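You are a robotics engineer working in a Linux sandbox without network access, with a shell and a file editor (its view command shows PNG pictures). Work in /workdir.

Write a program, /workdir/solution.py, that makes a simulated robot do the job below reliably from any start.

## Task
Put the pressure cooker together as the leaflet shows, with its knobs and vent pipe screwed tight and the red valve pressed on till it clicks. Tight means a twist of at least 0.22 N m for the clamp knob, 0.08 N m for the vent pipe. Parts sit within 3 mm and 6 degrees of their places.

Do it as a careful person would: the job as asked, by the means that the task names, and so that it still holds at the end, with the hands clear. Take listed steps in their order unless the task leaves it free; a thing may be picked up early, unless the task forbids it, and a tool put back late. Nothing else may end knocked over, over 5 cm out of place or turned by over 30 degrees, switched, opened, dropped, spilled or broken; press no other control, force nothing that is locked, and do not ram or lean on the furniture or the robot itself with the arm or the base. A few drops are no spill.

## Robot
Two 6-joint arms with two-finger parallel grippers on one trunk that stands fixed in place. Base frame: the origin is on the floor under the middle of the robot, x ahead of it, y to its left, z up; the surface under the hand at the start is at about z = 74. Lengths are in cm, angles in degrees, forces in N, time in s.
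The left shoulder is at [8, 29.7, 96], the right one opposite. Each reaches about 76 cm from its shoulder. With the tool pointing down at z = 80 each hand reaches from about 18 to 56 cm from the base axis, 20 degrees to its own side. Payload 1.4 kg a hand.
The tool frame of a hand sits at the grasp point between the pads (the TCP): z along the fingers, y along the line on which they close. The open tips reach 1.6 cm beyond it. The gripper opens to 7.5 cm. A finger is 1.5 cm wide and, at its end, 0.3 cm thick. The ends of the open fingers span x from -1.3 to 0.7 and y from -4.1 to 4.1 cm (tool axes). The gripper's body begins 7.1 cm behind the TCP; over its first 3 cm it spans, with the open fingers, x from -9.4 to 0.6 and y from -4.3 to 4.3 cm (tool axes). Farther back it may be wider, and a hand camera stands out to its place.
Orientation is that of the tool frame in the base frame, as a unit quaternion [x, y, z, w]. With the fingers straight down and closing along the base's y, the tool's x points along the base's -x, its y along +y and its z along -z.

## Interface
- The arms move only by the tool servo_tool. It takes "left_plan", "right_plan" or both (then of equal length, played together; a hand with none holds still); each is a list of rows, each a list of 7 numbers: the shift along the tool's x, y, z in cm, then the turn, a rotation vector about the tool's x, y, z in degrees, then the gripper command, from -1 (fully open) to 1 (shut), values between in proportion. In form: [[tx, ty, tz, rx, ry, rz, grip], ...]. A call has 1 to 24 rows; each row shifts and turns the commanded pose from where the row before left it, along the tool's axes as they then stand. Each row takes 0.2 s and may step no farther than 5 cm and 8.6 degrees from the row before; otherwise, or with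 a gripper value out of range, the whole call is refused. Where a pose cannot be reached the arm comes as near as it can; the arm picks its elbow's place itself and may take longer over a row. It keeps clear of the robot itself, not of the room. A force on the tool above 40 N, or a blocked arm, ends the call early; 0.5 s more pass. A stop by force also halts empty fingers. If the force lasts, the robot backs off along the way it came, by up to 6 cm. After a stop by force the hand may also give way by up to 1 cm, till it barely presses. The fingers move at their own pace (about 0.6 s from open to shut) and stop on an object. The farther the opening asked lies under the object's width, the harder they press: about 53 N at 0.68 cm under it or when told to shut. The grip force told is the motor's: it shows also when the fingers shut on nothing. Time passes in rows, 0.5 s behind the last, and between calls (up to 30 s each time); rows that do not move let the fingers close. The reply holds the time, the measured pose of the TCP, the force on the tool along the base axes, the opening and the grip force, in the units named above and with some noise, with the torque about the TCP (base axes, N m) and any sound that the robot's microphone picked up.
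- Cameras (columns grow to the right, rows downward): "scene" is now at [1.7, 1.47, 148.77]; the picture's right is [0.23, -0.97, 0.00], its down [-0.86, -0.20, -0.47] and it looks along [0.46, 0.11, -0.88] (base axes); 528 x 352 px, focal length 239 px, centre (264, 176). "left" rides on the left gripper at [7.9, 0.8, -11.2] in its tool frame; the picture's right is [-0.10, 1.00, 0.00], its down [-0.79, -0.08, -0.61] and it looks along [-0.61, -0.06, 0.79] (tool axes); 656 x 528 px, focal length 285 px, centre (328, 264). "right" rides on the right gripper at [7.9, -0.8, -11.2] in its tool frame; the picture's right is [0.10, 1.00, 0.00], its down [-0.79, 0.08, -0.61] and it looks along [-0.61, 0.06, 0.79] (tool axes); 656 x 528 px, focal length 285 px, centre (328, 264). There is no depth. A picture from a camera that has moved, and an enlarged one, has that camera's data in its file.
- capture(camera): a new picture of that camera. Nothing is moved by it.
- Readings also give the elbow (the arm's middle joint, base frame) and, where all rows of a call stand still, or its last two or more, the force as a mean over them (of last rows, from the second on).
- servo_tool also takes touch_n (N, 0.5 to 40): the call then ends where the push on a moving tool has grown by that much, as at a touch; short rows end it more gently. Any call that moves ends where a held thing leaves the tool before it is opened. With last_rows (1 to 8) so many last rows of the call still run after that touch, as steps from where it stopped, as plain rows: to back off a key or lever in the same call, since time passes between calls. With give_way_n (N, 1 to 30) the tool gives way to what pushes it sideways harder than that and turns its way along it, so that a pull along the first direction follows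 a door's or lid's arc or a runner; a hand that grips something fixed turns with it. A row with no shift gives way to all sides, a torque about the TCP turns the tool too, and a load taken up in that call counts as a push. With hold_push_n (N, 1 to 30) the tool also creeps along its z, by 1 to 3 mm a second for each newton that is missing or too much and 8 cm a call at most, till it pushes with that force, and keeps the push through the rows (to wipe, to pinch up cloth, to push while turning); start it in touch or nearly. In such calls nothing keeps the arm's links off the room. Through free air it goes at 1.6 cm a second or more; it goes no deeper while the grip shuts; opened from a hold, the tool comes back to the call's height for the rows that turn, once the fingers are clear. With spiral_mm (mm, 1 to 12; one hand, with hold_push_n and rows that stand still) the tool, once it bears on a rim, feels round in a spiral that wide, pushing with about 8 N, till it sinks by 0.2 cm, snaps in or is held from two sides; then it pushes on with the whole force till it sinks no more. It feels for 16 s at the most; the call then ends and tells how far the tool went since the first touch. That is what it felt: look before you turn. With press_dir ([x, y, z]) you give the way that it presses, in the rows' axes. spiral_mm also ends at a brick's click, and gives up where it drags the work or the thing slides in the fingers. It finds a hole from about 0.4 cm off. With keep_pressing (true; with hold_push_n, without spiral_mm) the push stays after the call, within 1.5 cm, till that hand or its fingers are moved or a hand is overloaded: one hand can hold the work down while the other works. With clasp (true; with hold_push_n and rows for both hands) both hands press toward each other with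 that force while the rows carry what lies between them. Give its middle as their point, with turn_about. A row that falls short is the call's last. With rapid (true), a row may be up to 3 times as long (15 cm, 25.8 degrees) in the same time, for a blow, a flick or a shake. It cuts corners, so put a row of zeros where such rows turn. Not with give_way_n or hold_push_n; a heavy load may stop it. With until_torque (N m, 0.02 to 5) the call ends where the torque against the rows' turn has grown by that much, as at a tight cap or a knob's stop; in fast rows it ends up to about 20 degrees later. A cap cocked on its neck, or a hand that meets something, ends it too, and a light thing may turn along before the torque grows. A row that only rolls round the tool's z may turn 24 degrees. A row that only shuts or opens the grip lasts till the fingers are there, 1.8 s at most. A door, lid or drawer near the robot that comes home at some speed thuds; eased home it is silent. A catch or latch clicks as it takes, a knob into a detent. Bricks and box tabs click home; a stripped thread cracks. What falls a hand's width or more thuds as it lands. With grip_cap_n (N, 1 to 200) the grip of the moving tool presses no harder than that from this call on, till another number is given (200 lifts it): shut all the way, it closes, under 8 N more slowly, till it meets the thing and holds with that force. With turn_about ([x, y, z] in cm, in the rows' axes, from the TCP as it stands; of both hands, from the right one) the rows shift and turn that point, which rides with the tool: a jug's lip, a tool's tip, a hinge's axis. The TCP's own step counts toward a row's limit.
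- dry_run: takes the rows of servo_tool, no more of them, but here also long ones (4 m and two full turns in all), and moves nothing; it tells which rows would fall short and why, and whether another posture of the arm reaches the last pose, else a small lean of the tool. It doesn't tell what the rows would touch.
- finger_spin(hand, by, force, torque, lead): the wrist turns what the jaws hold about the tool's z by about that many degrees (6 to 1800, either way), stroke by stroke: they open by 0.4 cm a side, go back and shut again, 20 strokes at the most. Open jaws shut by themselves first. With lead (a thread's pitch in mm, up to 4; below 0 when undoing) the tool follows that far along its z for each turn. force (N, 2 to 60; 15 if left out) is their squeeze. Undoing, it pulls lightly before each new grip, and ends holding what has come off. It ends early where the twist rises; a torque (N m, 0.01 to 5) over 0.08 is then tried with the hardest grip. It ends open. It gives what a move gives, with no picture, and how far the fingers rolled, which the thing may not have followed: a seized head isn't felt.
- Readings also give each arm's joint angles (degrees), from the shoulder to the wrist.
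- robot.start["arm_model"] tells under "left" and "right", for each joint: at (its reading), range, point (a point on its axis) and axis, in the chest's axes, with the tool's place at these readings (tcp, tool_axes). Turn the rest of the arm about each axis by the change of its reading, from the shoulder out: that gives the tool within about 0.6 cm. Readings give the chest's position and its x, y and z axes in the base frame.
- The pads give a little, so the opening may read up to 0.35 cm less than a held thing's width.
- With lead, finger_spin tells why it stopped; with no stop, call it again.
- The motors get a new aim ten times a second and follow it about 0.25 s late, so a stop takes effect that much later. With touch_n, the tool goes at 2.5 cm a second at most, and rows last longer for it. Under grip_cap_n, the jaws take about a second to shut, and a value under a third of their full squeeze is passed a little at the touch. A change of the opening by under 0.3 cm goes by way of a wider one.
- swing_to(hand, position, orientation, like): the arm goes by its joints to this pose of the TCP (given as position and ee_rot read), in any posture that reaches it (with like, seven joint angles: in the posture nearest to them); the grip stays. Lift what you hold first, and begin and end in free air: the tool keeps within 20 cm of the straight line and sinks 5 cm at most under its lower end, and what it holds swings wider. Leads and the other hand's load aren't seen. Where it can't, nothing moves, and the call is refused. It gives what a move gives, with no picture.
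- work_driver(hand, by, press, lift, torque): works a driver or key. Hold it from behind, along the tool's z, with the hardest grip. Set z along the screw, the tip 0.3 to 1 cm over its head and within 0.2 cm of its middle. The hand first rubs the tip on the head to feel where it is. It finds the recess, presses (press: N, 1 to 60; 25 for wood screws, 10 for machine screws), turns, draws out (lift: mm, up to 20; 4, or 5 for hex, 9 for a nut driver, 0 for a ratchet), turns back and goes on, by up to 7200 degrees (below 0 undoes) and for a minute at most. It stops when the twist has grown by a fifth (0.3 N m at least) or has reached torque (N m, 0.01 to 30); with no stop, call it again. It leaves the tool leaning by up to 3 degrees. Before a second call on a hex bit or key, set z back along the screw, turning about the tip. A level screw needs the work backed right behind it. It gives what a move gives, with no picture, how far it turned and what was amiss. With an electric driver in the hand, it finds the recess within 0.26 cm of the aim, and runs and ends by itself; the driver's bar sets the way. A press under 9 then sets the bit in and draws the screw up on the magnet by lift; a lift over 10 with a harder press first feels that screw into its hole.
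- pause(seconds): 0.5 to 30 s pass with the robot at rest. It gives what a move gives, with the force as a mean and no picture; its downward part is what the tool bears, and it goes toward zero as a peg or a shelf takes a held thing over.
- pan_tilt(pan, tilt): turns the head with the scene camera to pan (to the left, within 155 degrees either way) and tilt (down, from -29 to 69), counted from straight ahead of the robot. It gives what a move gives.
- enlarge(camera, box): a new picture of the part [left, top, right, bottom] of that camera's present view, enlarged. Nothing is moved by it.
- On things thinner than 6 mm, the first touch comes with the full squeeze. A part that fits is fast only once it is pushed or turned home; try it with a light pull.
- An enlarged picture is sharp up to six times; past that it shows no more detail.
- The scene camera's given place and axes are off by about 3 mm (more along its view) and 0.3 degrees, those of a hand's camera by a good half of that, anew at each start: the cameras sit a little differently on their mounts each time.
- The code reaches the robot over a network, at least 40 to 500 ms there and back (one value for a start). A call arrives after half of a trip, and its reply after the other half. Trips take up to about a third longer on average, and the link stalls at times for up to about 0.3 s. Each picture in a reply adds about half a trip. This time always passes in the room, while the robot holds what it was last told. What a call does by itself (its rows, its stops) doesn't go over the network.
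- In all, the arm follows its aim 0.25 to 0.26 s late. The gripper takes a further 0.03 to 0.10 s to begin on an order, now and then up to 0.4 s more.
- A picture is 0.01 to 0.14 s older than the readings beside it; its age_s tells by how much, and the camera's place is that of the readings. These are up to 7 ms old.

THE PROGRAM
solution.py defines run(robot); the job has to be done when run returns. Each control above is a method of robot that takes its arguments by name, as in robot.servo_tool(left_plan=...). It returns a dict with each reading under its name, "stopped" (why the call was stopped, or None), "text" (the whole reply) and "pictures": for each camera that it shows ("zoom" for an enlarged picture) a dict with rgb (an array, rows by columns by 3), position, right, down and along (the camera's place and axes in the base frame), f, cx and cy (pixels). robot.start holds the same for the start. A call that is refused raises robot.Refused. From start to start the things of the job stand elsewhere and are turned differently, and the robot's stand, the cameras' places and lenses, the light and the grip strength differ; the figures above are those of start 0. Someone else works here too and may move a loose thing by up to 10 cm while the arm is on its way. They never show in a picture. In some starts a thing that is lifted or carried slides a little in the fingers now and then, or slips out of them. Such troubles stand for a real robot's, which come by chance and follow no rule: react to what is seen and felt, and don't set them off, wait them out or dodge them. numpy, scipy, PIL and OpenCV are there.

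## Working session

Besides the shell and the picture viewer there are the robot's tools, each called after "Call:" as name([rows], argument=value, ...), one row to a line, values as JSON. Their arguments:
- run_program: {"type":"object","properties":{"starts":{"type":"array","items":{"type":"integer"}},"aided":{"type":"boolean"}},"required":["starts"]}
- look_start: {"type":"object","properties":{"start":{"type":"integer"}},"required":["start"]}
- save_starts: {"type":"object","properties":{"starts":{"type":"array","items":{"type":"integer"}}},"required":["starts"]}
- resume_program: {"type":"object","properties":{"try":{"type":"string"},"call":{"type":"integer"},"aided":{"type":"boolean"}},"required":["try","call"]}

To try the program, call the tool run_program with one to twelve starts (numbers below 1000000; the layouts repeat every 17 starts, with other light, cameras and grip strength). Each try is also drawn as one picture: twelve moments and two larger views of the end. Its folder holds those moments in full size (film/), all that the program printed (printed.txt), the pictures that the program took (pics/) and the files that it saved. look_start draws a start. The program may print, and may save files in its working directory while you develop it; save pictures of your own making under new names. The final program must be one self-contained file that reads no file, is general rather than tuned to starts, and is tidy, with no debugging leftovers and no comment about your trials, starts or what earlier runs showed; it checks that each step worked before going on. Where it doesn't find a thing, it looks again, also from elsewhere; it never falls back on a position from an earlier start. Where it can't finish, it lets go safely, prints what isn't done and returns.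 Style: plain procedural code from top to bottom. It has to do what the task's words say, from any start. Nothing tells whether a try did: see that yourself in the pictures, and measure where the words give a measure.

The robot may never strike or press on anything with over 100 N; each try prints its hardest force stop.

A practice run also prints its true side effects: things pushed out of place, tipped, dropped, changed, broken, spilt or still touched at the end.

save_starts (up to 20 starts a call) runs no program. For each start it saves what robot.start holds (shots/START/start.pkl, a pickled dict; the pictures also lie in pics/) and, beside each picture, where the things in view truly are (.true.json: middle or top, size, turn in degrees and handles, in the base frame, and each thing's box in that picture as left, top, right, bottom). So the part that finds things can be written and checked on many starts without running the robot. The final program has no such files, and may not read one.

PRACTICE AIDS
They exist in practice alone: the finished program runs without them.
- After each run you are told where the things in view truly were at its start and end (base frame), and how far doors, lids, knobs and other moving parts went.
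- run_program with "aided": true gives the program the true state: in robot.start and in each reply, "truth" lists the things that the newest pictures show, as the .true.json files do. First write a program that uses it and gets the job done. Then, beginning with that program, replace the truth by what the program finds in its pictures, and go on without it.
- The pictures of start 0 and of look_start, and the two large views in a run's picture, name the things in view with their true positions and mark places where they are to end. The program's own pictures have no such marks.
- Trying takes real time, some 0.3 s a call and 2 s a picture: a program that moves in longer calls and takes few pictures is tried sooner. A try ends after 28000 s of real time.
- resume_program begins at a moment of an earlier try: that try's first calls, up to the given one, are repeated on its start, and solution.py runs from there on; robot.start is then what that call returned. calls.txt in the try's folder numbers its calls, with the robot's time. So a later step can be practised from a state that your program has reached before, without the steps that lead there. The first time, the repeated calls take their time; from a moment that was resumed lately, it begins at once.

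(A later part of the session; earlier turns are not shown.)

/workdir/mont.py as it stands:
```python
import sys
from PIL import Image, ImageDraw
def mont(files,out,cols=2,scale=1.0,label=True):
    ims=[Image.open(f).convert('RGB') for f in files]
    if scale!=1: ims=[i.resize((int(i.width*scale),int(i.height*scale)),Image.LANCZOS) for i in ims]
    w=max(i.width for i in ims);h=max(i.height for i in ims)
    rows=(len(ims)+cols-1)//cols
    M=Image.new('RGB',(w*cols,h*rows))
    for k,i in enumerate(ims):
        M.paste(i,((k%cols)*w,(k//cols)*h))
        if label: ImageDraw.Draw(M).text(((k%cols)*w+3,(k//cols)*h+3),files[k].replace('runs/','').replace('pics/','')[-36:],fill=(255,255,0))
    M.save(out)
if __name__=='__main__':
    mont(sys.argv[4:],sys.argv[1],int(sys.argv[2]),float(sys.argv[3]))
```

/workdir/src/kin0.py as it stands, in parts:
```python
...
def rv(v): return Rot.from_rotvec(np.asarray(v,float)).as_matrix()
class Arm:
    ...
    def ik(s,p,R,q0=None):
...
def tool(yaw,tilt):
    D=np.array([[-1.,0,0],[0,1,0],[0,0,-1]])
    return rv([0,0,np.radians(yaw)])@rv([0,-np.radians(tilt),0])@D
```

View /tmp/m.png

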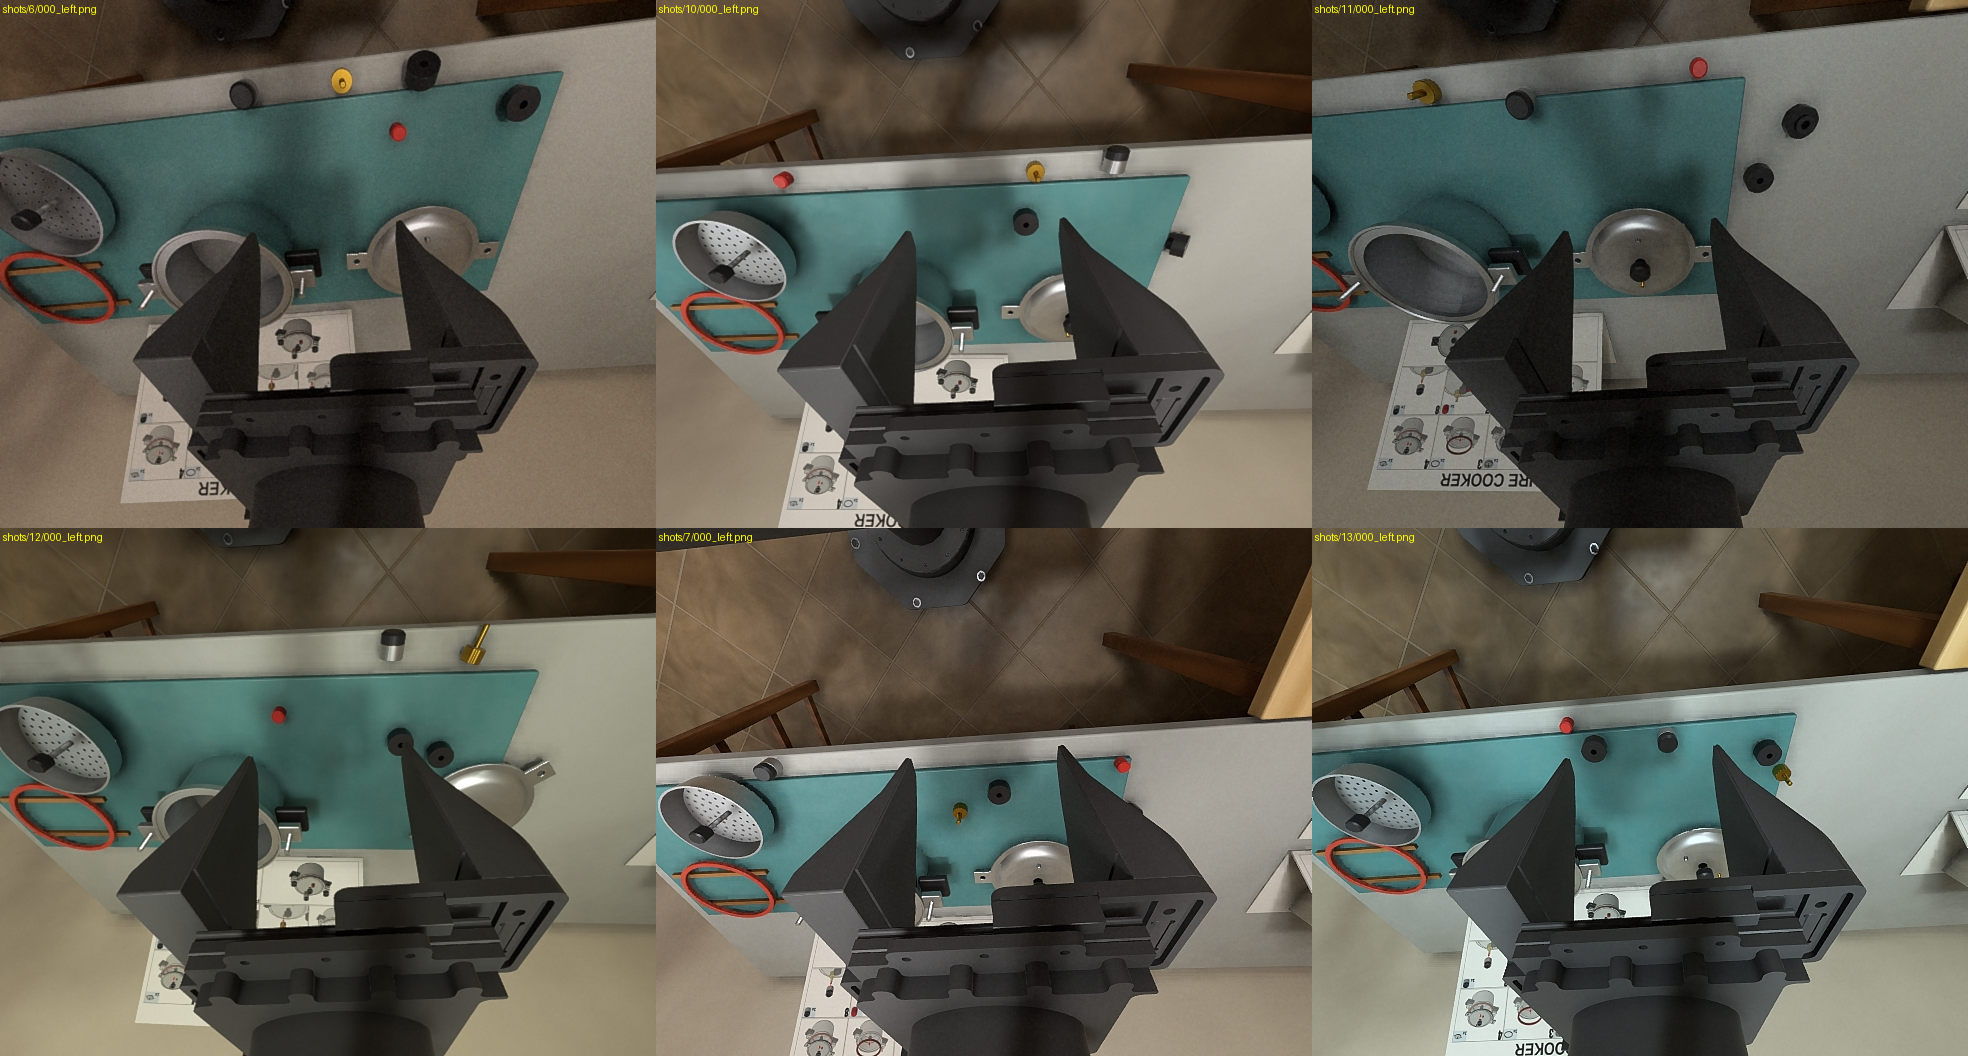

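```bash
cd /workdir; cat > src/exp_base.py <<'E'
import time, pickle
np.set_printoptions(precision=2,suppress=True,linewidth=160)
def meas(r,h): return np.array(r[h+'_position']),Rot.from_quat(r[h+'_ee_rot']).as_matrix()
def rows_to(p0,R0,p1,R1,g,step=3,ang=7):
    w=Rot.from_matrix(R0.T@R1).as_rotvec()
    n=max(1,int(np.ceil(max(np.linalg.norm(p1-p0)/step,np.degrees(np.linalg.norm(w))/ang))))
    rows=[];R=R0
    for i in range(n):
        rows.append([*map(float,R.T@(p1-p0)/n),*map(float,np.degrees(w)/n),float(g)]);R=R@rv(w/n)
    return rows
class X:
    def __init__(s,robot):
        s.rb=robot; s.r=robot.start; s.g={'left':-1,'right':-1}; s.arm={h:Arm(robot.start,h) for h in s.g}; s.log=[]; s.n=0
    def pose(s,h): return meas(s.r,h)
    def run(s,h,rows,**k):
        for i in range(0,len(rows),24):
            s.r=s.rb.servo_tool(**{h+'_plan':rows[i:i+24]},**k)
            if s.r['stopped']: print('STOP',s.r['stopped']); break
        return s.r
    def go(s,h,p,R,step=4,ang=8,**k):
        p=np.array(p,float)
        return s.run(h,rows_to(*s.pose(h),p,R,s.g[h],step,ang),**k)
    def grip(s,h,g,**k):
        s.g[h]=g; return s.run(h,[[0,0,0,0,0,0,g]]*2,**k)
    def keep(s,r,tag):
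        s.n+=1
        P=list(r['pictures'].values())[0]
        s.log.append(dict(tag=tag,pic=P,r={k:v for k,v in s.r.items() if k not in('pictures','text')},truth=r.get('truth')))
        return P
    def cap(s,cam,tag=''): return s.keep(s.rb.capture(camera=cam),tag)
    def zoom(s,cam,box,tag=''): return s.keep(s.rb.enlarge(camera=cam,box=[int(b) for b in box]),tag)
    def save(s): pickle.dump(dict(start={k:v for k,v in s.rb.start.items()},log=s.log),open('log.pkl','wb'))
    def show(s,h,tag=''):
        p,R=s.pose(h); r=s.r
        print(tag,r['time_s'],p,'F',r[h+'_wrist_force'],'T',r[h+'_wrist_torque'],'gap',r[h+'_finger_gap'],r['stopped'])
def proj(P,X):
    c=(np.asarray(X,float)-P['position'])@np.array([P['right'],P['down'],P['along']]).T
    return np.array([P['cx'],P['cy']])+P['f']*c[...,:2]/c[...,2:]
def box_at(P,X,z):
    u=proj(P,X); h,w=P['rgb'].shape[:2]; hw=np.array([w,h])/z/2
    u=np.clip(u,hw,np.array([w,h])-hw)
    return [*(u-hw),*(u+hw)]
E
cat src/kin0.py src/exp_base.py > solution.py; cat >> solution.py <<'E'
def run(robot):
    x=X(robot); t0=time.time()
    T={o['name']:np.array(o['centre']) for o in robot.start['truth']}
    pot=T['pressure cooker pot']; lid=T['pressure cooker lid']
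    x.go('right',[26,-30,101],tool(0,0)); x.go('right',[10,-56,101],tool(-80,0))
    x.go('left',[28,32,101],tool(0,0)); x.go('left',[10,56,101],tool(80,0))
    x.r=robot.pan_tilt(pan=10,tilt=54)
    P=x.cap('scene','scene')
    for c,z in ((pot+[0,0,2],4.5),(lid,5),(T['steamer basket'],6),(T['sealing ring'],6)):
        x.zoom('scene',box_at(P,c,z),'sz')
    print('t',time.time()-t0,x.r['time_s'])
    x.go('left',[28,32,101],tool(0,0))
    h='left'
    poses=[((-22,0,18),-30,0),((-14,3,16),-30,15),((-12,8,14),-60,30),((-12,-3,12),0,30),((-14,-6,12),25,30),((-8,8,12),-30,45),((-16,8,10),-30,45),
           ((-10,18,14),-80,15),((-14,20,16),0,10),((-14,14,16),50,10),((-12,28,8),0,20),((-6,28,5),0,35),((-8,22,5),40,30),((-8,34,5),-40,30),((-18,28,4),0,0),((-18,15,2),-20,0),((-18,15,2),-70,0),((-18,15,4),40,0)]
    for d,yaw,tilt in poses:
        p=pot+d
        q,e=x.arm[h].ik(p,tool(yaw,tilt),[0,30,90,60,90,0])
        if e>0.1: print('skip',d); continue
        x.go(h,p,tool(yaw,tilt)); print(d,x.pose(h)[0]-p,np.degrees(Rot.from_matrix(x.pose(h)[1]@tool(yaw,tilt).T).as_rotvec()),x.r[h+'_wrist_force'],x.r[h+'_wrist_torque'])
        x.cap(h,'cal')
    print('t',time.time()-t0,x.r['time_s'])
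    x.save()
    x.go(h,pot+[-14,8,4],tool(-30,25)); x.grip(h,1)
    x.go(h,pot+[-11,6.5,-2],tool(-30,25))
    for i in range(6):
        x.go(h,x.pose(h)[0]+np.array([.86,-.5,0])*1.2,tool(-30,25),touch_n=20); x.show(h,'push')
        if x.r['stopped']: break
    x.go(h,pot+[-14,8,4],tool(-30,25))
E
```

```text
(no output)
```

Call:
run_program(starts=[4,2], aided=true)

```text
start 4: the program ran to its end; ended at 65 s after 57 calls; force stops 0; side effects: none; picture: runs/005_start4/film.png
truly, at the start (base frame, cm): pressure cooker pot middle [51.5, 5.1, 81.5], turned -90.0 degrees; steamer basket middle [40.5, -16.9, 79.1], turned -90.0 degrees; sealing ring middle [57.0, -28.9, 76.4], turned -90.0 degrees; pressure cooker lid middle [56.0, 33.6, 77.9], turned -90.0 degrees; pressure weight middle [30.7, 20.6, 75.4], turned -55.0 degrees; clamp knob middle [35.8, 43.3, 76.5], turned -54.0 degrees; clamp knob middle [33.3, 37.7, 76.5], turned -52.0 degrees; vent pipe middle [31.0, 30.3, 76.0], turned -118.0 degrees; safety valve middle [30.1, 1.2, 75.0], turned -110.0 degrees; draining board middle [49.5, 3.1, 75.0], turned -90.0 degrees
truly, at the end (base frame, cm): pressure cooker pot middle [57.1, 1.9, 81.5], turned -90.0 degrees; steamer basket middle [40.5, -16.9, 79.1], turned -90.0 degrees; sealing ring middle [57.0, -28.9, 76.4], turned -90.0 degrees; pressure cooker lid middle [56.0, 33.6, 77.9], turned -90.0 degrees; pressure weight middle [30.7, 20.6, 75.4], turned -55.0 degrees; clamp knob middle [35.8, 43.3, 76.5], turned -54.0 degrees; clamp knob middle [33.3, 37.7, 76.5], turned -52.0 degrees; vent pipe middle [31.0, 30.3, 76.0], turned -118.0 degrees; draining board middle [49.5, 3.1, 75.0], turned -90.0 degrees;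 cooker leaflet middle [80.3, 1.0, 87.3], turned -87.0 degrees
t 12.296275854110718 10.0
(-22, 0, 18) [0.12 0.02 0.13] [-0.08  0.14 -0.38] [0.3, 0.9, 0.4] [-0.02, 0.01, -0.01]
(-14, 3, 16) [-0.02  0.38  0.06] [0.47 0.37 0.58] [-0.9, 0.2, -0.1] [0.04, 0.0, 0.04]
(-12, 8, 14) [ 0.21 -0.13 -0.19] [ 0.04 -0.31 -0.12] [0.3, -0.2, 0.5] [0.03, -0.05, -0.01]
(-12, -3, 12) [-0.1  -0.15  0.18] [-0.4  -0.13 -0.7 ] [-1.6, 1.3, -0.8] [-0.04, -0.07, -0.03]
(-14, -6, 12) [ 0.13 -0.03 -0.01] [-0.34  0.11  0.27] [-1.7, 1.7, -1.4] [0.0, -0.01, -0.04]
(-8, 8, 12) [-0.26  0.    0.03] [0.49 0.28 0.57] [1.3, -1.2, 0.3] [0.03, 0.0, -0.02]
(-16, 8, 10) [-0.13 -0.06 -0.02] [ 0.25  0.09 -0.53] [0.8, 0.0, -0.6] [-0.02, 0.02, -0.03]
(-10, 18, 14) [0.14 0.13 0.12] [-0.79 -0.34  0.34] [-1.9, 0.2, -0.7] [0.03, 0.0, 0.03]
(-14, 20, 16) [ 0.02 -0.21 -0.12] [ 0.52 -0.1  -0.65] [1.7, -1.2, 0.5] [-0.01, 0.0, 0.0]
(-14, 14, 16) [0.01 0.08 0.07] [-0.37 -0.07  0.48] [-0.6, 1.2, -1.8] [-0.02, -0.01, 0.0]
(-12, 28, 8) [-0.06  0.31  0.21] [ 0.5  -0.17  0.44] [-0.5, -0.1, 0.4] [-0.03, 0.03, 0.04]
(-6, 28, 5) [ 0.   -0.04 -0.01] [ 0.32  0.09 -0.26] [0.9, -0.1, 0.2] [0.05, 0.03, 0.0]
(-8, 22, 5) [ 0.18 -0.21 -0.12] [-0.8  -0.11 -0.39] [-1.7, 0.4, -0.8] [0.0, 0.0, 0.0]
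(-8, 34, 5) [-0.22  0.26  0.19] [ 0.65 -0.26  0.76] [-1.0, 0.0, 0.3] [0.02, 0.0, -0.02]
(-18, 28, 4) [ 0.12 -0.03  0.2 ] [-0.34  0.11 -0.57] [-1.5, -0.6, -0.3] [-0.02, 0.01, 0.03]
(-18, 15, 2) [-0.33  0.22 -0.1 ] [-0.01  0.58 -0.04] [-0.5, -0.1, 0.2] [-0.02, 0.03, 0.01]
(-18, 15, 2) [ 0.14 -0.12 -0.25] [ 0.09 -0.07  0.36] [0.0, 0.0, -0.2] [0.0, 0.01, 0.02]
(-18, 15, 4) [ 0.16 -0.11  0.06] [ 0.05 -0.47 -0.63] [1.5, 0.2, 0.1] [0.0, 0.02, -0.01]
t 64.07359194755554 51.6
push 58.2 [41.09 10.93 79.54] F [-5.7, 4.7, 7.5] T [-0.34, -0.52, 0.0] gap 0.0 None
push 59.3 [42.02 10.46 79.53] F [-6.3, 4.6, 6.8] T [-0.36, -0.51, 0.03] gap 0.0 None
push 60.5 [43.05  9.87 79.53] F [-7.2, 5.1, 8.1] T [-0.39, -0.47, 0.01] gap 0.0 None
push 61.6 [44.12  9.24 79.53] F [-5.5, 5.1, 6.1] T [-0.29, -0.38, -0.06] gap 0.0 None
push 62.7 [45.18  8.62 79.62] F [-3.6, 2.5, 5.7] T [-0.25, -0.38, -0.02] gap 0.0 None
push 63.8 [46.2   8.07 79.59] F [-4.9, 3.8, 4.2] T [-0.32, -0.37, 0.03] gap 0.0 None

start 2: the program ran to its end; ended at 62 s after 55 calls; force stops 0; side effects: none; picture: runs/005_start2/film.png
truly, at the start (base frame, cm): pressure cooker pot middle [55.0, 1.6, 81.5], turned -90.0 degrees; steamer basket middle [44.0, -20.4, 79.1], turned -90.0 degrees; sealing ring middle [60.5, -32.4, 76.4], turned -90.0 degrees; pressure cooker lid middle [59.5, 30.1, 77.9], turned -90.0 degrees; pressure weight middle [38.3, 36.4, 76.6], turned -122.0 degrees; clamp knob middle [40.0, 43.3, 76.5], turned 18.0 degrees; clamp knob middle [36.3, 21.4, 76.5], turned 50.0 degrees; vent pipe middle [39.4, 15.5, 77.2], turned -22.0 degrees; safety valve middle [37.5, 11.6, 76.1], turned 140.0 degrees; draining board middle [53.0, -0.4, 75.0], turned -90.0 degrees
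truly, at the end (base frame, cm): pressure cooker pot middle [60.3, -1.5, 81.5], turned -91.0 degrees; steamer basket middle [44.0, -20.4, 79.1], turned -90.0 degrees; sealing ring middle [60.5, -32.4, 76.4], turned -90.0 degrees; pressure cooker lid middle [59.5, 30.1, 77.9], turned -90.0 degrees; pressure weight middle [38.3, 36.4, 76.6], turned -122.0 degrees; clamp knob middle [40.0, 43.3, 76.5], turned 18.0 degrees; clamp knob middle [36.3, 21.4, 76.5], turned 50.0 degrees; vent pipe middle [39.4, 15.5, 77.2], turned -22.0 degrees; safety valve middle [37.5, 11.6, 76.1], turned 140.0 degrees; draining board middle [53.0, -0.4, 75.0], turned -90.0 degrees; cooker leaflet middle [84.2, -4.5, 87.3], turned -90.0 degrees
t 13.486929893493652 9.7
skip (-22, 0, 18)
(-14, 3, 16) [ 0.26 -0.14  0.01] [-0.36  0.23  0.25] [-2.2, 1.9, -0.5] [0.0, 0.0, 0.03]
(-12, 8, 14) [-0.01  0.27  0.01] [0.99 0.01 0.11] [0.3, 1.0, 1.3] [0.01, 0.04, 0.06]
(-12, -3, 12) [-0.04 -0.07  0.35] [-0.74 -0.74 -0.79] [-1.1, 1.2, -0.9] [-0.04, -0.01, -0.02]
(-14, -6, 12) [-0.11 -0.11 -0.04] [-0.1   0.31  0.09] [-1.3, 2.4, -0.7] [-0.02, 0.01, -0.05]
(-8, 8, 12) [-0.05  0.28 -0.24] [0.49 0.28 0.57] [1.1, -0.8, -0.1] [0.03, 0.04, 0.02]
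(-16, 8, 10) [-0.2  -0.14 -0.02] [ 0.28  0.04 -0.66] [1.2, -0.1, 0.1] [0.03, 0.03, -0.02]
(-10, 18, 14) [ 0.25 -0.03  0.2 ] [-0.65 -0.3   0.59] [-2.0, -0.2, 0.1] [0.02, -0.03, 0.02]
(-14, 20, 16) [ 0.09 -0.02 -0.13] [ 0.16  0.24 -0.56] [0.1, 1.1, -1.3] [-0.04, 0.0, -0.01]
(-14, 14, 16) [-0.01 -0.02  0.19] [-0.36 -0.56  0.09] [-0.6, 0.5, -0.4] [0.01, -0.03, 0.0]
(-12, 28, 8) [-0.38  0.26  0.1 ] [0.6  0.66 0.57] [-0.6, -0.7, 0.7] [-0.03, 0.03, 0.01]
(-6, 28, 5) [0.26 0.01 0.03] [-0.14 -0.17  0.07] [-1.3, 0.3, 0.9] [0.01, -0.01, 0.02]
(-8, 22, 5) [ 0.04 -0.16  0.04] [-0.19 -0.47 -0.77] [0.6, -0.2, 0.1] [-0.04, 0.01, -0.05]
(-8, 34, 5) [-0.1  -0.03 -0.03] [0.42 0.33 0.99] [-0.2, -0.3, 0.3] [-0.03, 0.04, 0.01]
(-18, 28, 4) [-0.12  0.14  0.  ] [-0.69 -0.34 -0.8 ] [0.5, 0.4, 0.6] [0.02, 0.0, 0.0]
(-18, 15, 2) [-0.03  0.03 -0.18] [-0.15  0.49  0.19] [-0.4, 0.4, 0.0] [0.0, -0.02, -0.03]
(-18, 15, 2) [-0.03  0.03 -0.03] [0.54 0.18 0.27] [1.3, -0.3, -0.2] [-0.02, 0.03, 0.02]
(-18, 15, 4) [0.07 0.   0.13] [ 0.19 -0.18 -0.38] [1.3, 0.2, -0.7] [-0.02, -0.02, 0.02]
t 64.5216805934906 49.4
push 56.0 [44.59  7.82 79.58] F [-6.4, 3.6, 6.4] T [-0.21, -0.51, 0.02] gap 0.0 None
push 57.0 [45.58  7.17 79.55] F [-6.4, 4.1, 7.3] T [-0.34, -0.5, -0.02] gap 0.0 None
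push 58.1 [46.7   6.49 79.6 ] F [-5.8, 3.6, 3.7] T [-0.15, -0.34, -0.01] gap 0.0 None
push 59.1 [47.72  5.86 79.68] F [-5.6, 2.6, 4.1] T [-0.15, -0.34, 0.02] gap 0.0 None
push 60.2 [48.74  5.33 79.73] F [-6.1, 2.6, 2.9] T [-0.21, -0.3, -0.01] gap 0.0 None
push 61.3 [49.77  4.66 79.73] F [-6.7, 2.4, 3.8] T [-0.21, -0.36, 0.02] gap 0.0 None
```

```bash
cd /workdir; ls runs; ls -la $(ls -d runs/* | tail -2)
```

```text
002_start1
003_start0
004_start4
005_start2
005_start4
runs/005_start2:
total 24040
drwxr-xr-x 4 agent agent     4096 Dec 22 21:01 .
drwxr-xr-x 7 agent agent     4096 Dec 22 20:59 ..
-rw-r--r-- 1 agent agent     1071 Jan  1  1970 calls.txt
drwxr-xr-x 2 agent agent     4096 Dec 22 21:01 film
-rw-r--r-- 1 agent agent  1394453 Jan  1  1970 film.png
-rw-r--r-- 1 agent agent 23183854 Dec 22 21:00 log.pkl
drwxr-xr-x 2 agent agent     4096 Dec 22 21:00 pics
-rw-r--r-- 1 agent agent     2091 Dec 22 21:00 printed.txt
-rw-r--r-- 1 agent agent     5394 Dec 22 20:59 solution.py

runs/005_start4:
total 25040
drwxr-xr-x 4 agent agent     4096 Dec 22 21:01 .
drwxr-xr-x 7 agent agent     4096 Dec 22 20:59 ..
-rw-r--r-- 1 agent agent     1113 Jan  1  1970 calls.txt
drwxr-xr-x 2 agent agent     4096 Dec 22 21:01 film
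-rw-r--r-- 1 agent agent  1378560 Jan  1  1970 film.png
-rw-r--r-- 1 agent agent 24227685 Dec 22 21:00 log.pkl
drwxr-xr-x 2 agent agent     4096 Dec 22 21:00 pics
-rw-r--r-- 1 agent agent     2164 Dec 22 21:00 printed.txt
-rw-r--r-- 1 agent agent     5394 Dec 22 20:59 solution.py
```

```bash
cd /workdir
python3 mont.py /tmp/m.png 2 1.7 runs/005_start4/pics/00{2,3,4,5}_zoom.png
```

```text
Traceback (most recent call last):
  File "/workdir/mont.py", line 14, in <module>
    mont(sys.argv[4:],sys.argv[1],int(sys.argv[2]),float(sys.argv[3]))
    ~~~~^^^^^^^^^^^^^^^^^^^^^^^^^^^^^^^^^^^^^^^^^^^^^^^^^^^^^^^^^^^^^^
  File "/workdir/mont.py", line 4, in mont
    ims=[Image.open(f).convert('RGB') for f in files]
         ~~~~~~~~~~^^^
    fp = builtins.open(filename, "rb")
FileNotFoundError: [Errno 2] No such file or directory: 'runs/005_start4/pics/002_zoom.png'
```

View /tmp/m.png

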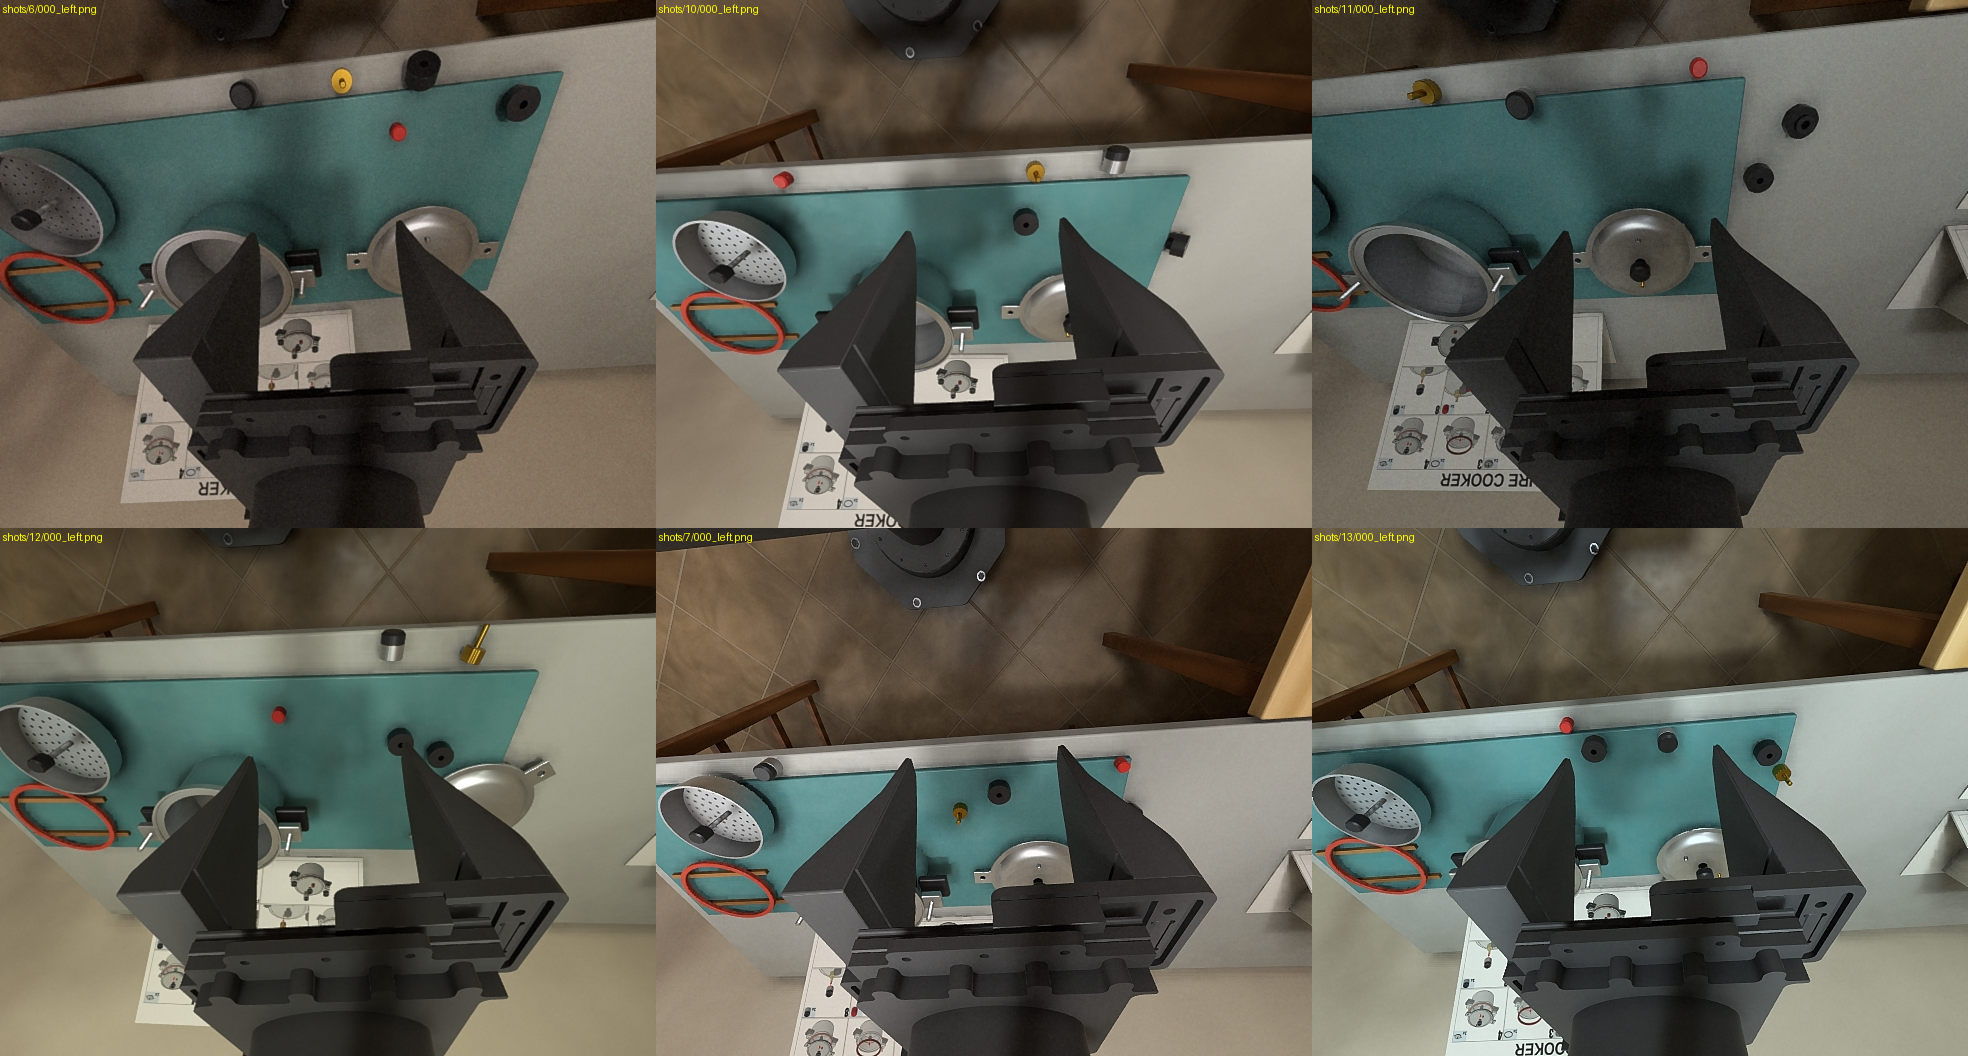

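```bash
cd /workdir; python3 mont.py /tmp/m2.png 3 1 runs/005_start4/pics/0{07,08,09,11,16,17}_left.png
```

```text
Traceback (most recent call last):
  File "/workdir/mont.py", line 14, in <module>
    mont(sys.argv[4:],sys.argv[1],int(sys.argv[2]),float(sys.argv[3]))
    ~~~~^^^^^^^^^^^^^^^^^^^^^^^^^^^^^^^^^^^^^^^^^^^^^^^^^^^^^^^^^^^^^^
  File "/workdir/mont.py", line 4, in mont
    ims=[Image.open(f).convert('RGB') for f in files]
         ~~~~~~~~~~^^^
FileNotFoundError: [Errno 2] No such file or directory: 'runs/005_start4/pics/007_left.png'
```

View /tmp/m2.png

```text
The path /tmp/m2.png does not exist. Please provide a valid path.
```

```bash
cd /workdir; rm /tmp/m.png; python3 mont.py /tmp/m.png 2 1.6 runs/005_start4/pics/*_zoom.png; python3 mont.py /tmp/m2.png 3 1 $(ls runs/005_start4/pics/*_left.png | sed -n '3p;4p;5p;7p;12p;13p')
```

```text
(no output)
```

View /tmp/m.png

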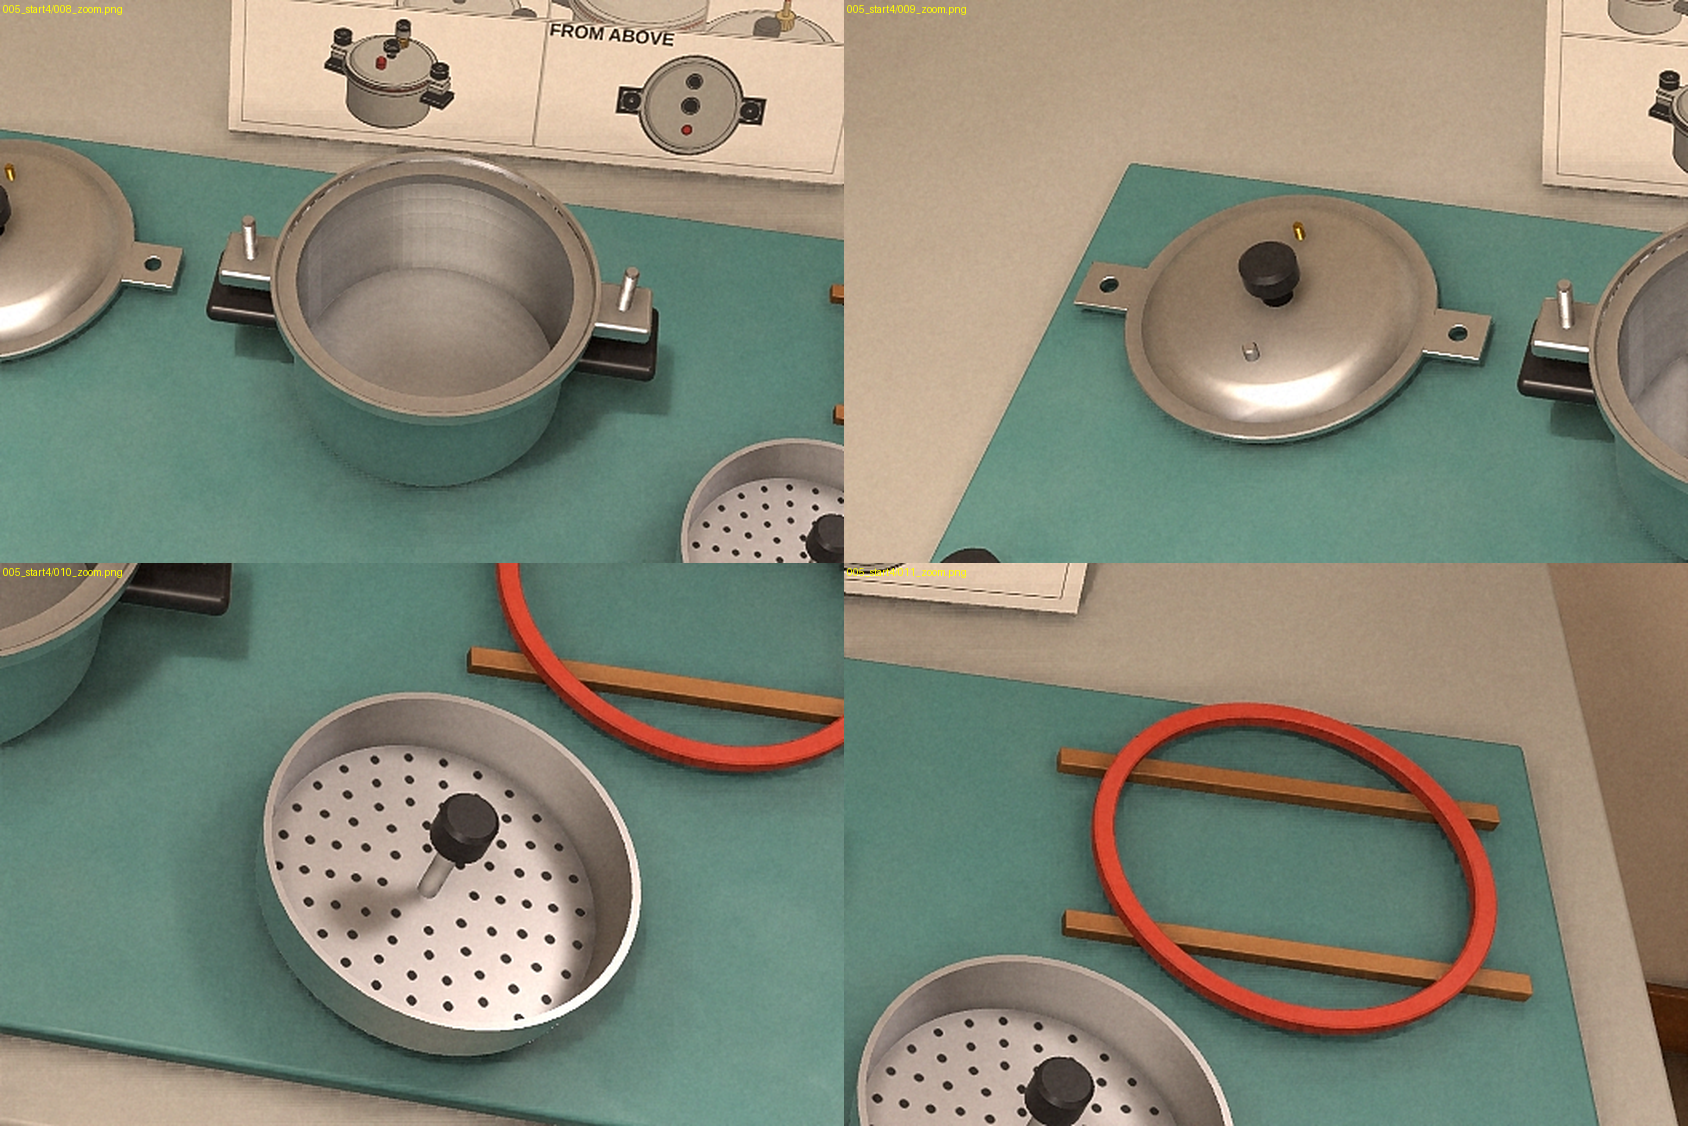

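View /tmp/m2.png

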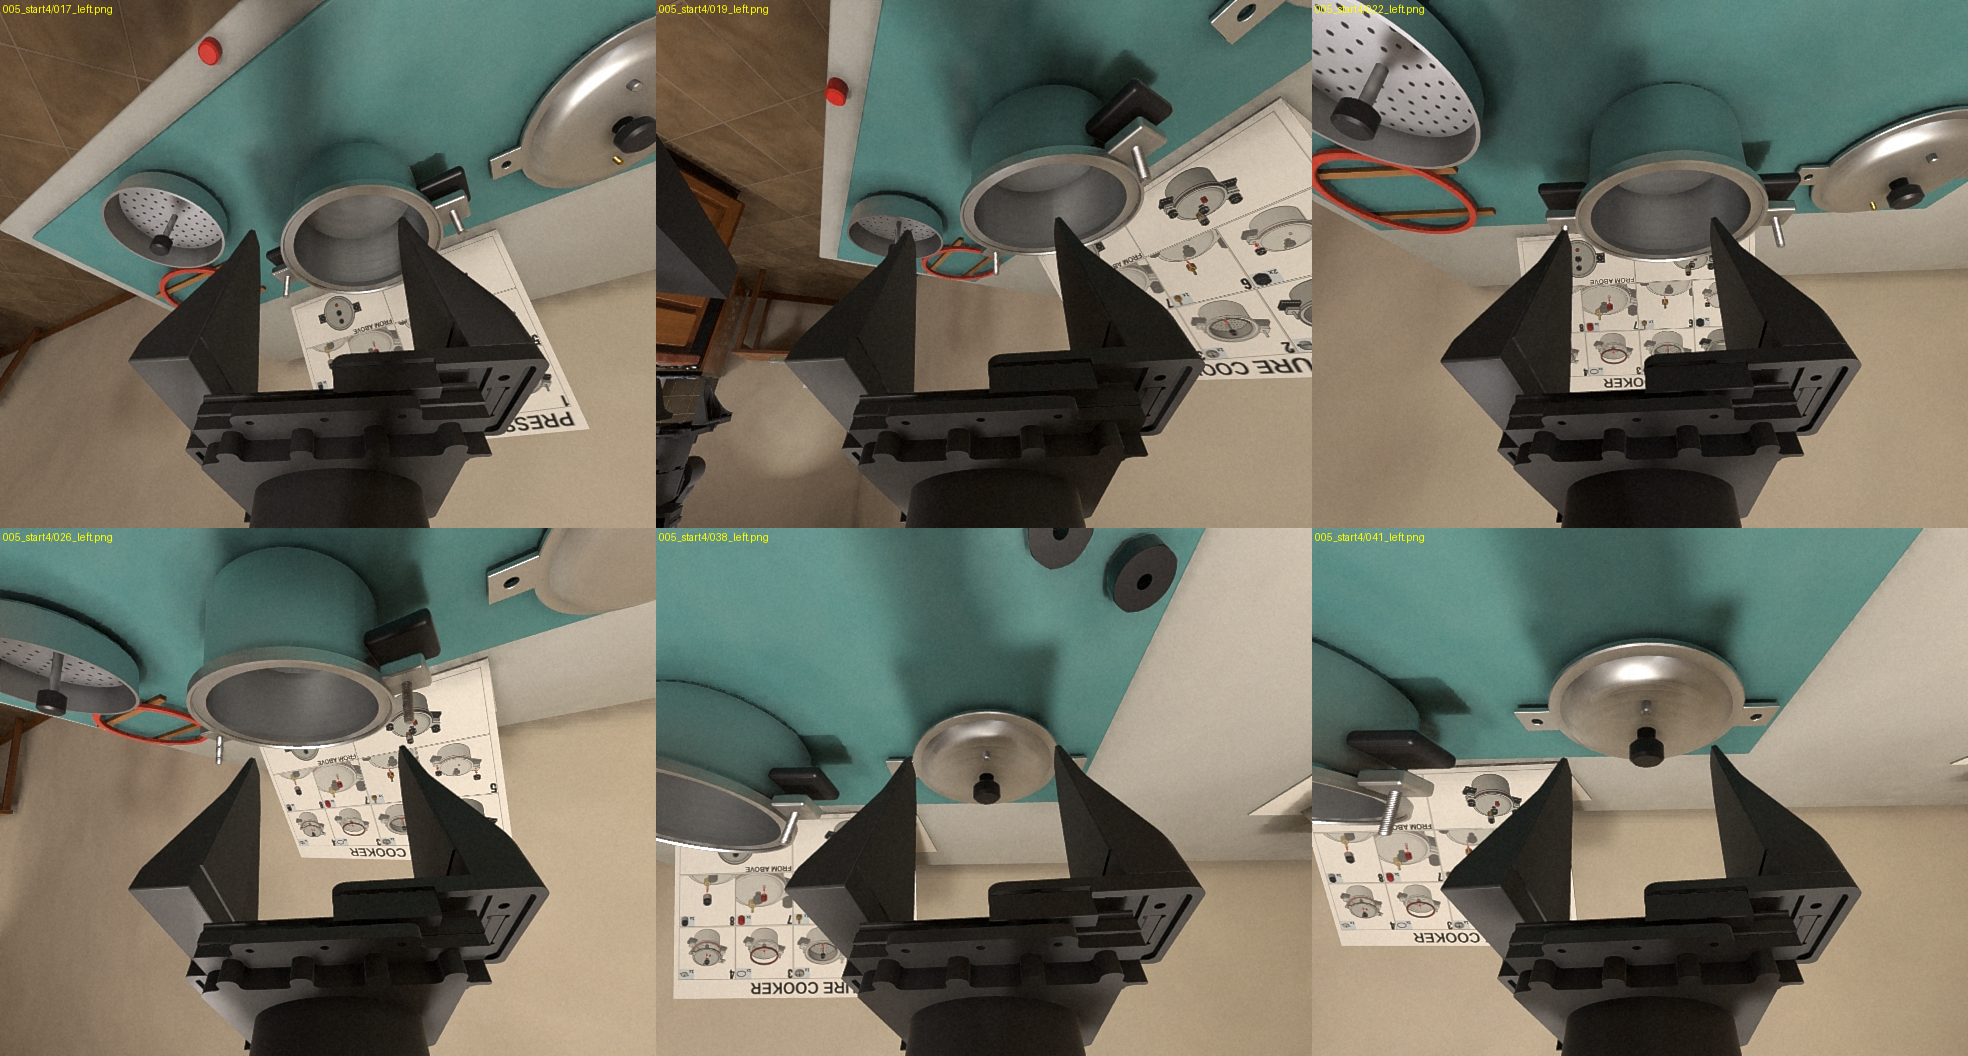

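```bash
cd /workdir; cat > src/dv.py <<'E'
# development vision helpers
import numpy as np, cv2, pickle
from scipy.spatial.transform import Rotation as Rot
from scipy.optimize import least_squares
np.set_printoptions(precision=2,suppress=True,linewidth=170)
def rv(v): return Rot.from_rotvec(np.asarray(v,float)).as_matrix()
def camR(P): return Rot.from_matrix(np.array([P['right'],P['down'],P['along']])).as_matrix()
def proj(P,X):
    c=(np.asarray(X,float)-P['position'])@camR(P).T
    return np.array([P['cx'],P['cy']])+P['f']*c[...,:2]/c[...,2:]
def ray(P,u):
    u=np.asarray(u,float); d=np.concatenate([(u-[P['cx'],P['cy']])/P['f'],np.ones(u.shape[:-1]+(1,))],-1)
    return d@camR(P)
def onz(P,u,z):
    d=ray(P,u); return P['position']+d*((z-P['position'][2])/d[...,2:])
def moved(P,w,t,about=None):
    Q=dict(P); R=rv(w); a=P['position'] if about is None else about
    Q['position']=a+R@(P['position']-a)+t
    for k in('right','down','along'): Q[k]=R@P[k]
    return Q
def circ(c,r,n=72,a0=0,a1=360):
    a=np.radians(np.linspace(a0,a1,n,endpoint=False)); 
    return np.c_[c[0]+r*np.cos(a),c[1]+r*np.sin(a),np.full(n,c[2])],np.c_[-np.sin(a),np.cos(a),0*a]
def seg(a,b,n=10):
    a=np.array(a,float);b=np.array(b,float);t=(np.arange(n)+.5)[:,None]/n
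    return a+t*(b-a),np.tile((b-a)/np.linalg.norm(b-a),(n,1))
def cat(L): return np.vstack([l[0] for l in L]),np.vstack([l[1] for l in L])
def draw(P,X,s=2,col=(0,255,0),im=None):
    if im is None: im=cv2.resize(np.ascontiguousarray(P['rgb']),None,fx=s,fy=s,interpolation=cv2.INTER_CUBIC)
    for u in proj(P,X)*s:
        if np.all(np.abs(u)<1e4): cv2.circle(im,(int(round((u[0]-.5)*16)),int(round((u[1]-.5)*16))),16,col,-1,cv2.LINE_AA,4)
    return im
def save(im,f='/tmp/m.png'): cv2.imwrite(f,np.ascontiguousarray(im[...,::-1]))
def grid(ims,cols):
    h=max(i.shape[0] for i in ims);w=max(i.shape[1] for i in ims);rows=(len(ims)+cols-1)//cols
    M=np.zeros((h*rows,w*cols,3),np.uint8)
    for k,i in enumerate(ims): M[k//cols*h:k//cols*h+i.shape[0],k%cols*w:k%cols*w+i.shape[1]]=i
    return M
E
cat > /tmp/t.py <<'E'
import sys; sys.path.insert(0,'/workdir/src')
from dv import *
L=pickle.load(open('/workdir/runs/005_start4/log.pkl','rb'))['log']
print(L[6]['truth'][0])
pot,lid,bas,ring=[l['pic'] for l in L[1:5]]
def m(u,k): return (np.array(u)-[844*(k%2),563*(k//2)])/1.6
print('board corners',onz(lid,m((1131,163),1),75.2),onz(ring,m((1521,746),3),75.2),'true',[66.5,47.1],[66.5,-40.9])
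print('stud tops',onz(pot,m((249,220),0),87.8),onz(pot,m((632,272),0),87.8))
for z in (84,84.3,84.6,85): print('stud feet',z,onz(pot,m((251,255),0),z),onz(pot,m((625,305),0),z))
for z in (84.2,84.6,85,85.4): print('rim',z,[onz(pot,m(u,0),z)[:2] for u in ((271,280),(602,290),(440,152),(430,419))],[onz(pot,m(u,0),z)[:2] for u in ((297,282),(575,290),(440,175),(430,396))])
print('lid holes',onz(lid,m((1109,285),1),75.6),onz(lid,m((1459,333),1),75.6))
print('lid corners',[onz(lid,m(u,1),75.6)[:2] for u in ((1093,261),(1075,300),(1493,315),(1482,358))])
print('knob top',onz(lid,m((1268,263),1),80.7),'pins',[(z,onz(lid,m((1298,226),1),z)[:2],onz(lid,m((1249,346),1),z)[:2]) for z in (77.5,78,78.5)])
E
python3 /tmp/t.py
```

```text
{'name': 'pressure cooker pot', 'centre': [51.5, 5.1, 81.5], 'size': [25.6, 18.2, 12.6], 'yaw': -90.0, 'tilt': 0, 'foot_top_z': [75.2, 87.8]}
board corners [65.88 46.53 75.2 ] [ 65.99 -41.37  75.2 ] true [66.5, 47.1] [66.5, -40.9]
stud tops [51.09 14.93 87.8 ] [51.09 -5.86 87.8 ]
stud feet 84 [51.58 15.13 84.  ] [51.7  -6.05 84.  ]
stud feet 84.3 [51.36 15.06 84.3 ] [51.48 -6.01 84.3 ]
stud feet 84.6 [51.13 15.   84.6 ] [51.25 -5.98 84.6 ]
stud feet 85 [50.83 14.92 85.  ] [50.96 -5.93 85.  ]
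rim 84.2 [array([49.89, 13.61]), array([52.37, -4.7 ]), array([60.98,  5.56]), array([42.43,  3.6 ])] [array([50.01, 12.15]), array([52.11, -3.22]), array([59.19,  5.32]), array([43.83,  3.79])]
rim 84.6 [array([49.6 , 13.54]), array([52.06, -4.66]), array([60.63,  5.53]), array([42.18,  3.58])] [array([49.72, 12.09]), array([51.81, -3.19]), array([58.84,  5.29]), array([43.58,  3.78])]
rim 85 [array([49.31, 13.46]), array([51.76, -4.63]), array([60.27,  5.51]), array([41.94,  3.57])] [array([49.43, 12.02]), array([51.51, -3.16]), array([58.5 ,  5.27]), array([43.33,  3.76])]
rim 85.4 [array([49.03, 13.39]), array([51.46, -4.59]), array([59.91,  5.48]), array([41.7 ,  3.55])] [array([49.14, 11.95]), array([51.2 , -3.13]), array([58.15,  5.24]), array([43.08,  3.75])]
lid holes [56.04 44.01 75.6 ] [56.11 22.89 75.6 ]
lid corners [array([57.61, 45.62]), array([54.63, 45.54]), array([57.72, 21.28]), array([54.6 , 21.17])]
knob top [55.34 32.99 80.7 ] pins [(77.5, array([60.8 , 33.62]), array([51.85, 33.62])), (78, array([60.4 , 33.39]), array([51.51, 33.4 ])), (78.5, array([60.  , 33.17]), array([51.17, 33.17]))]
```

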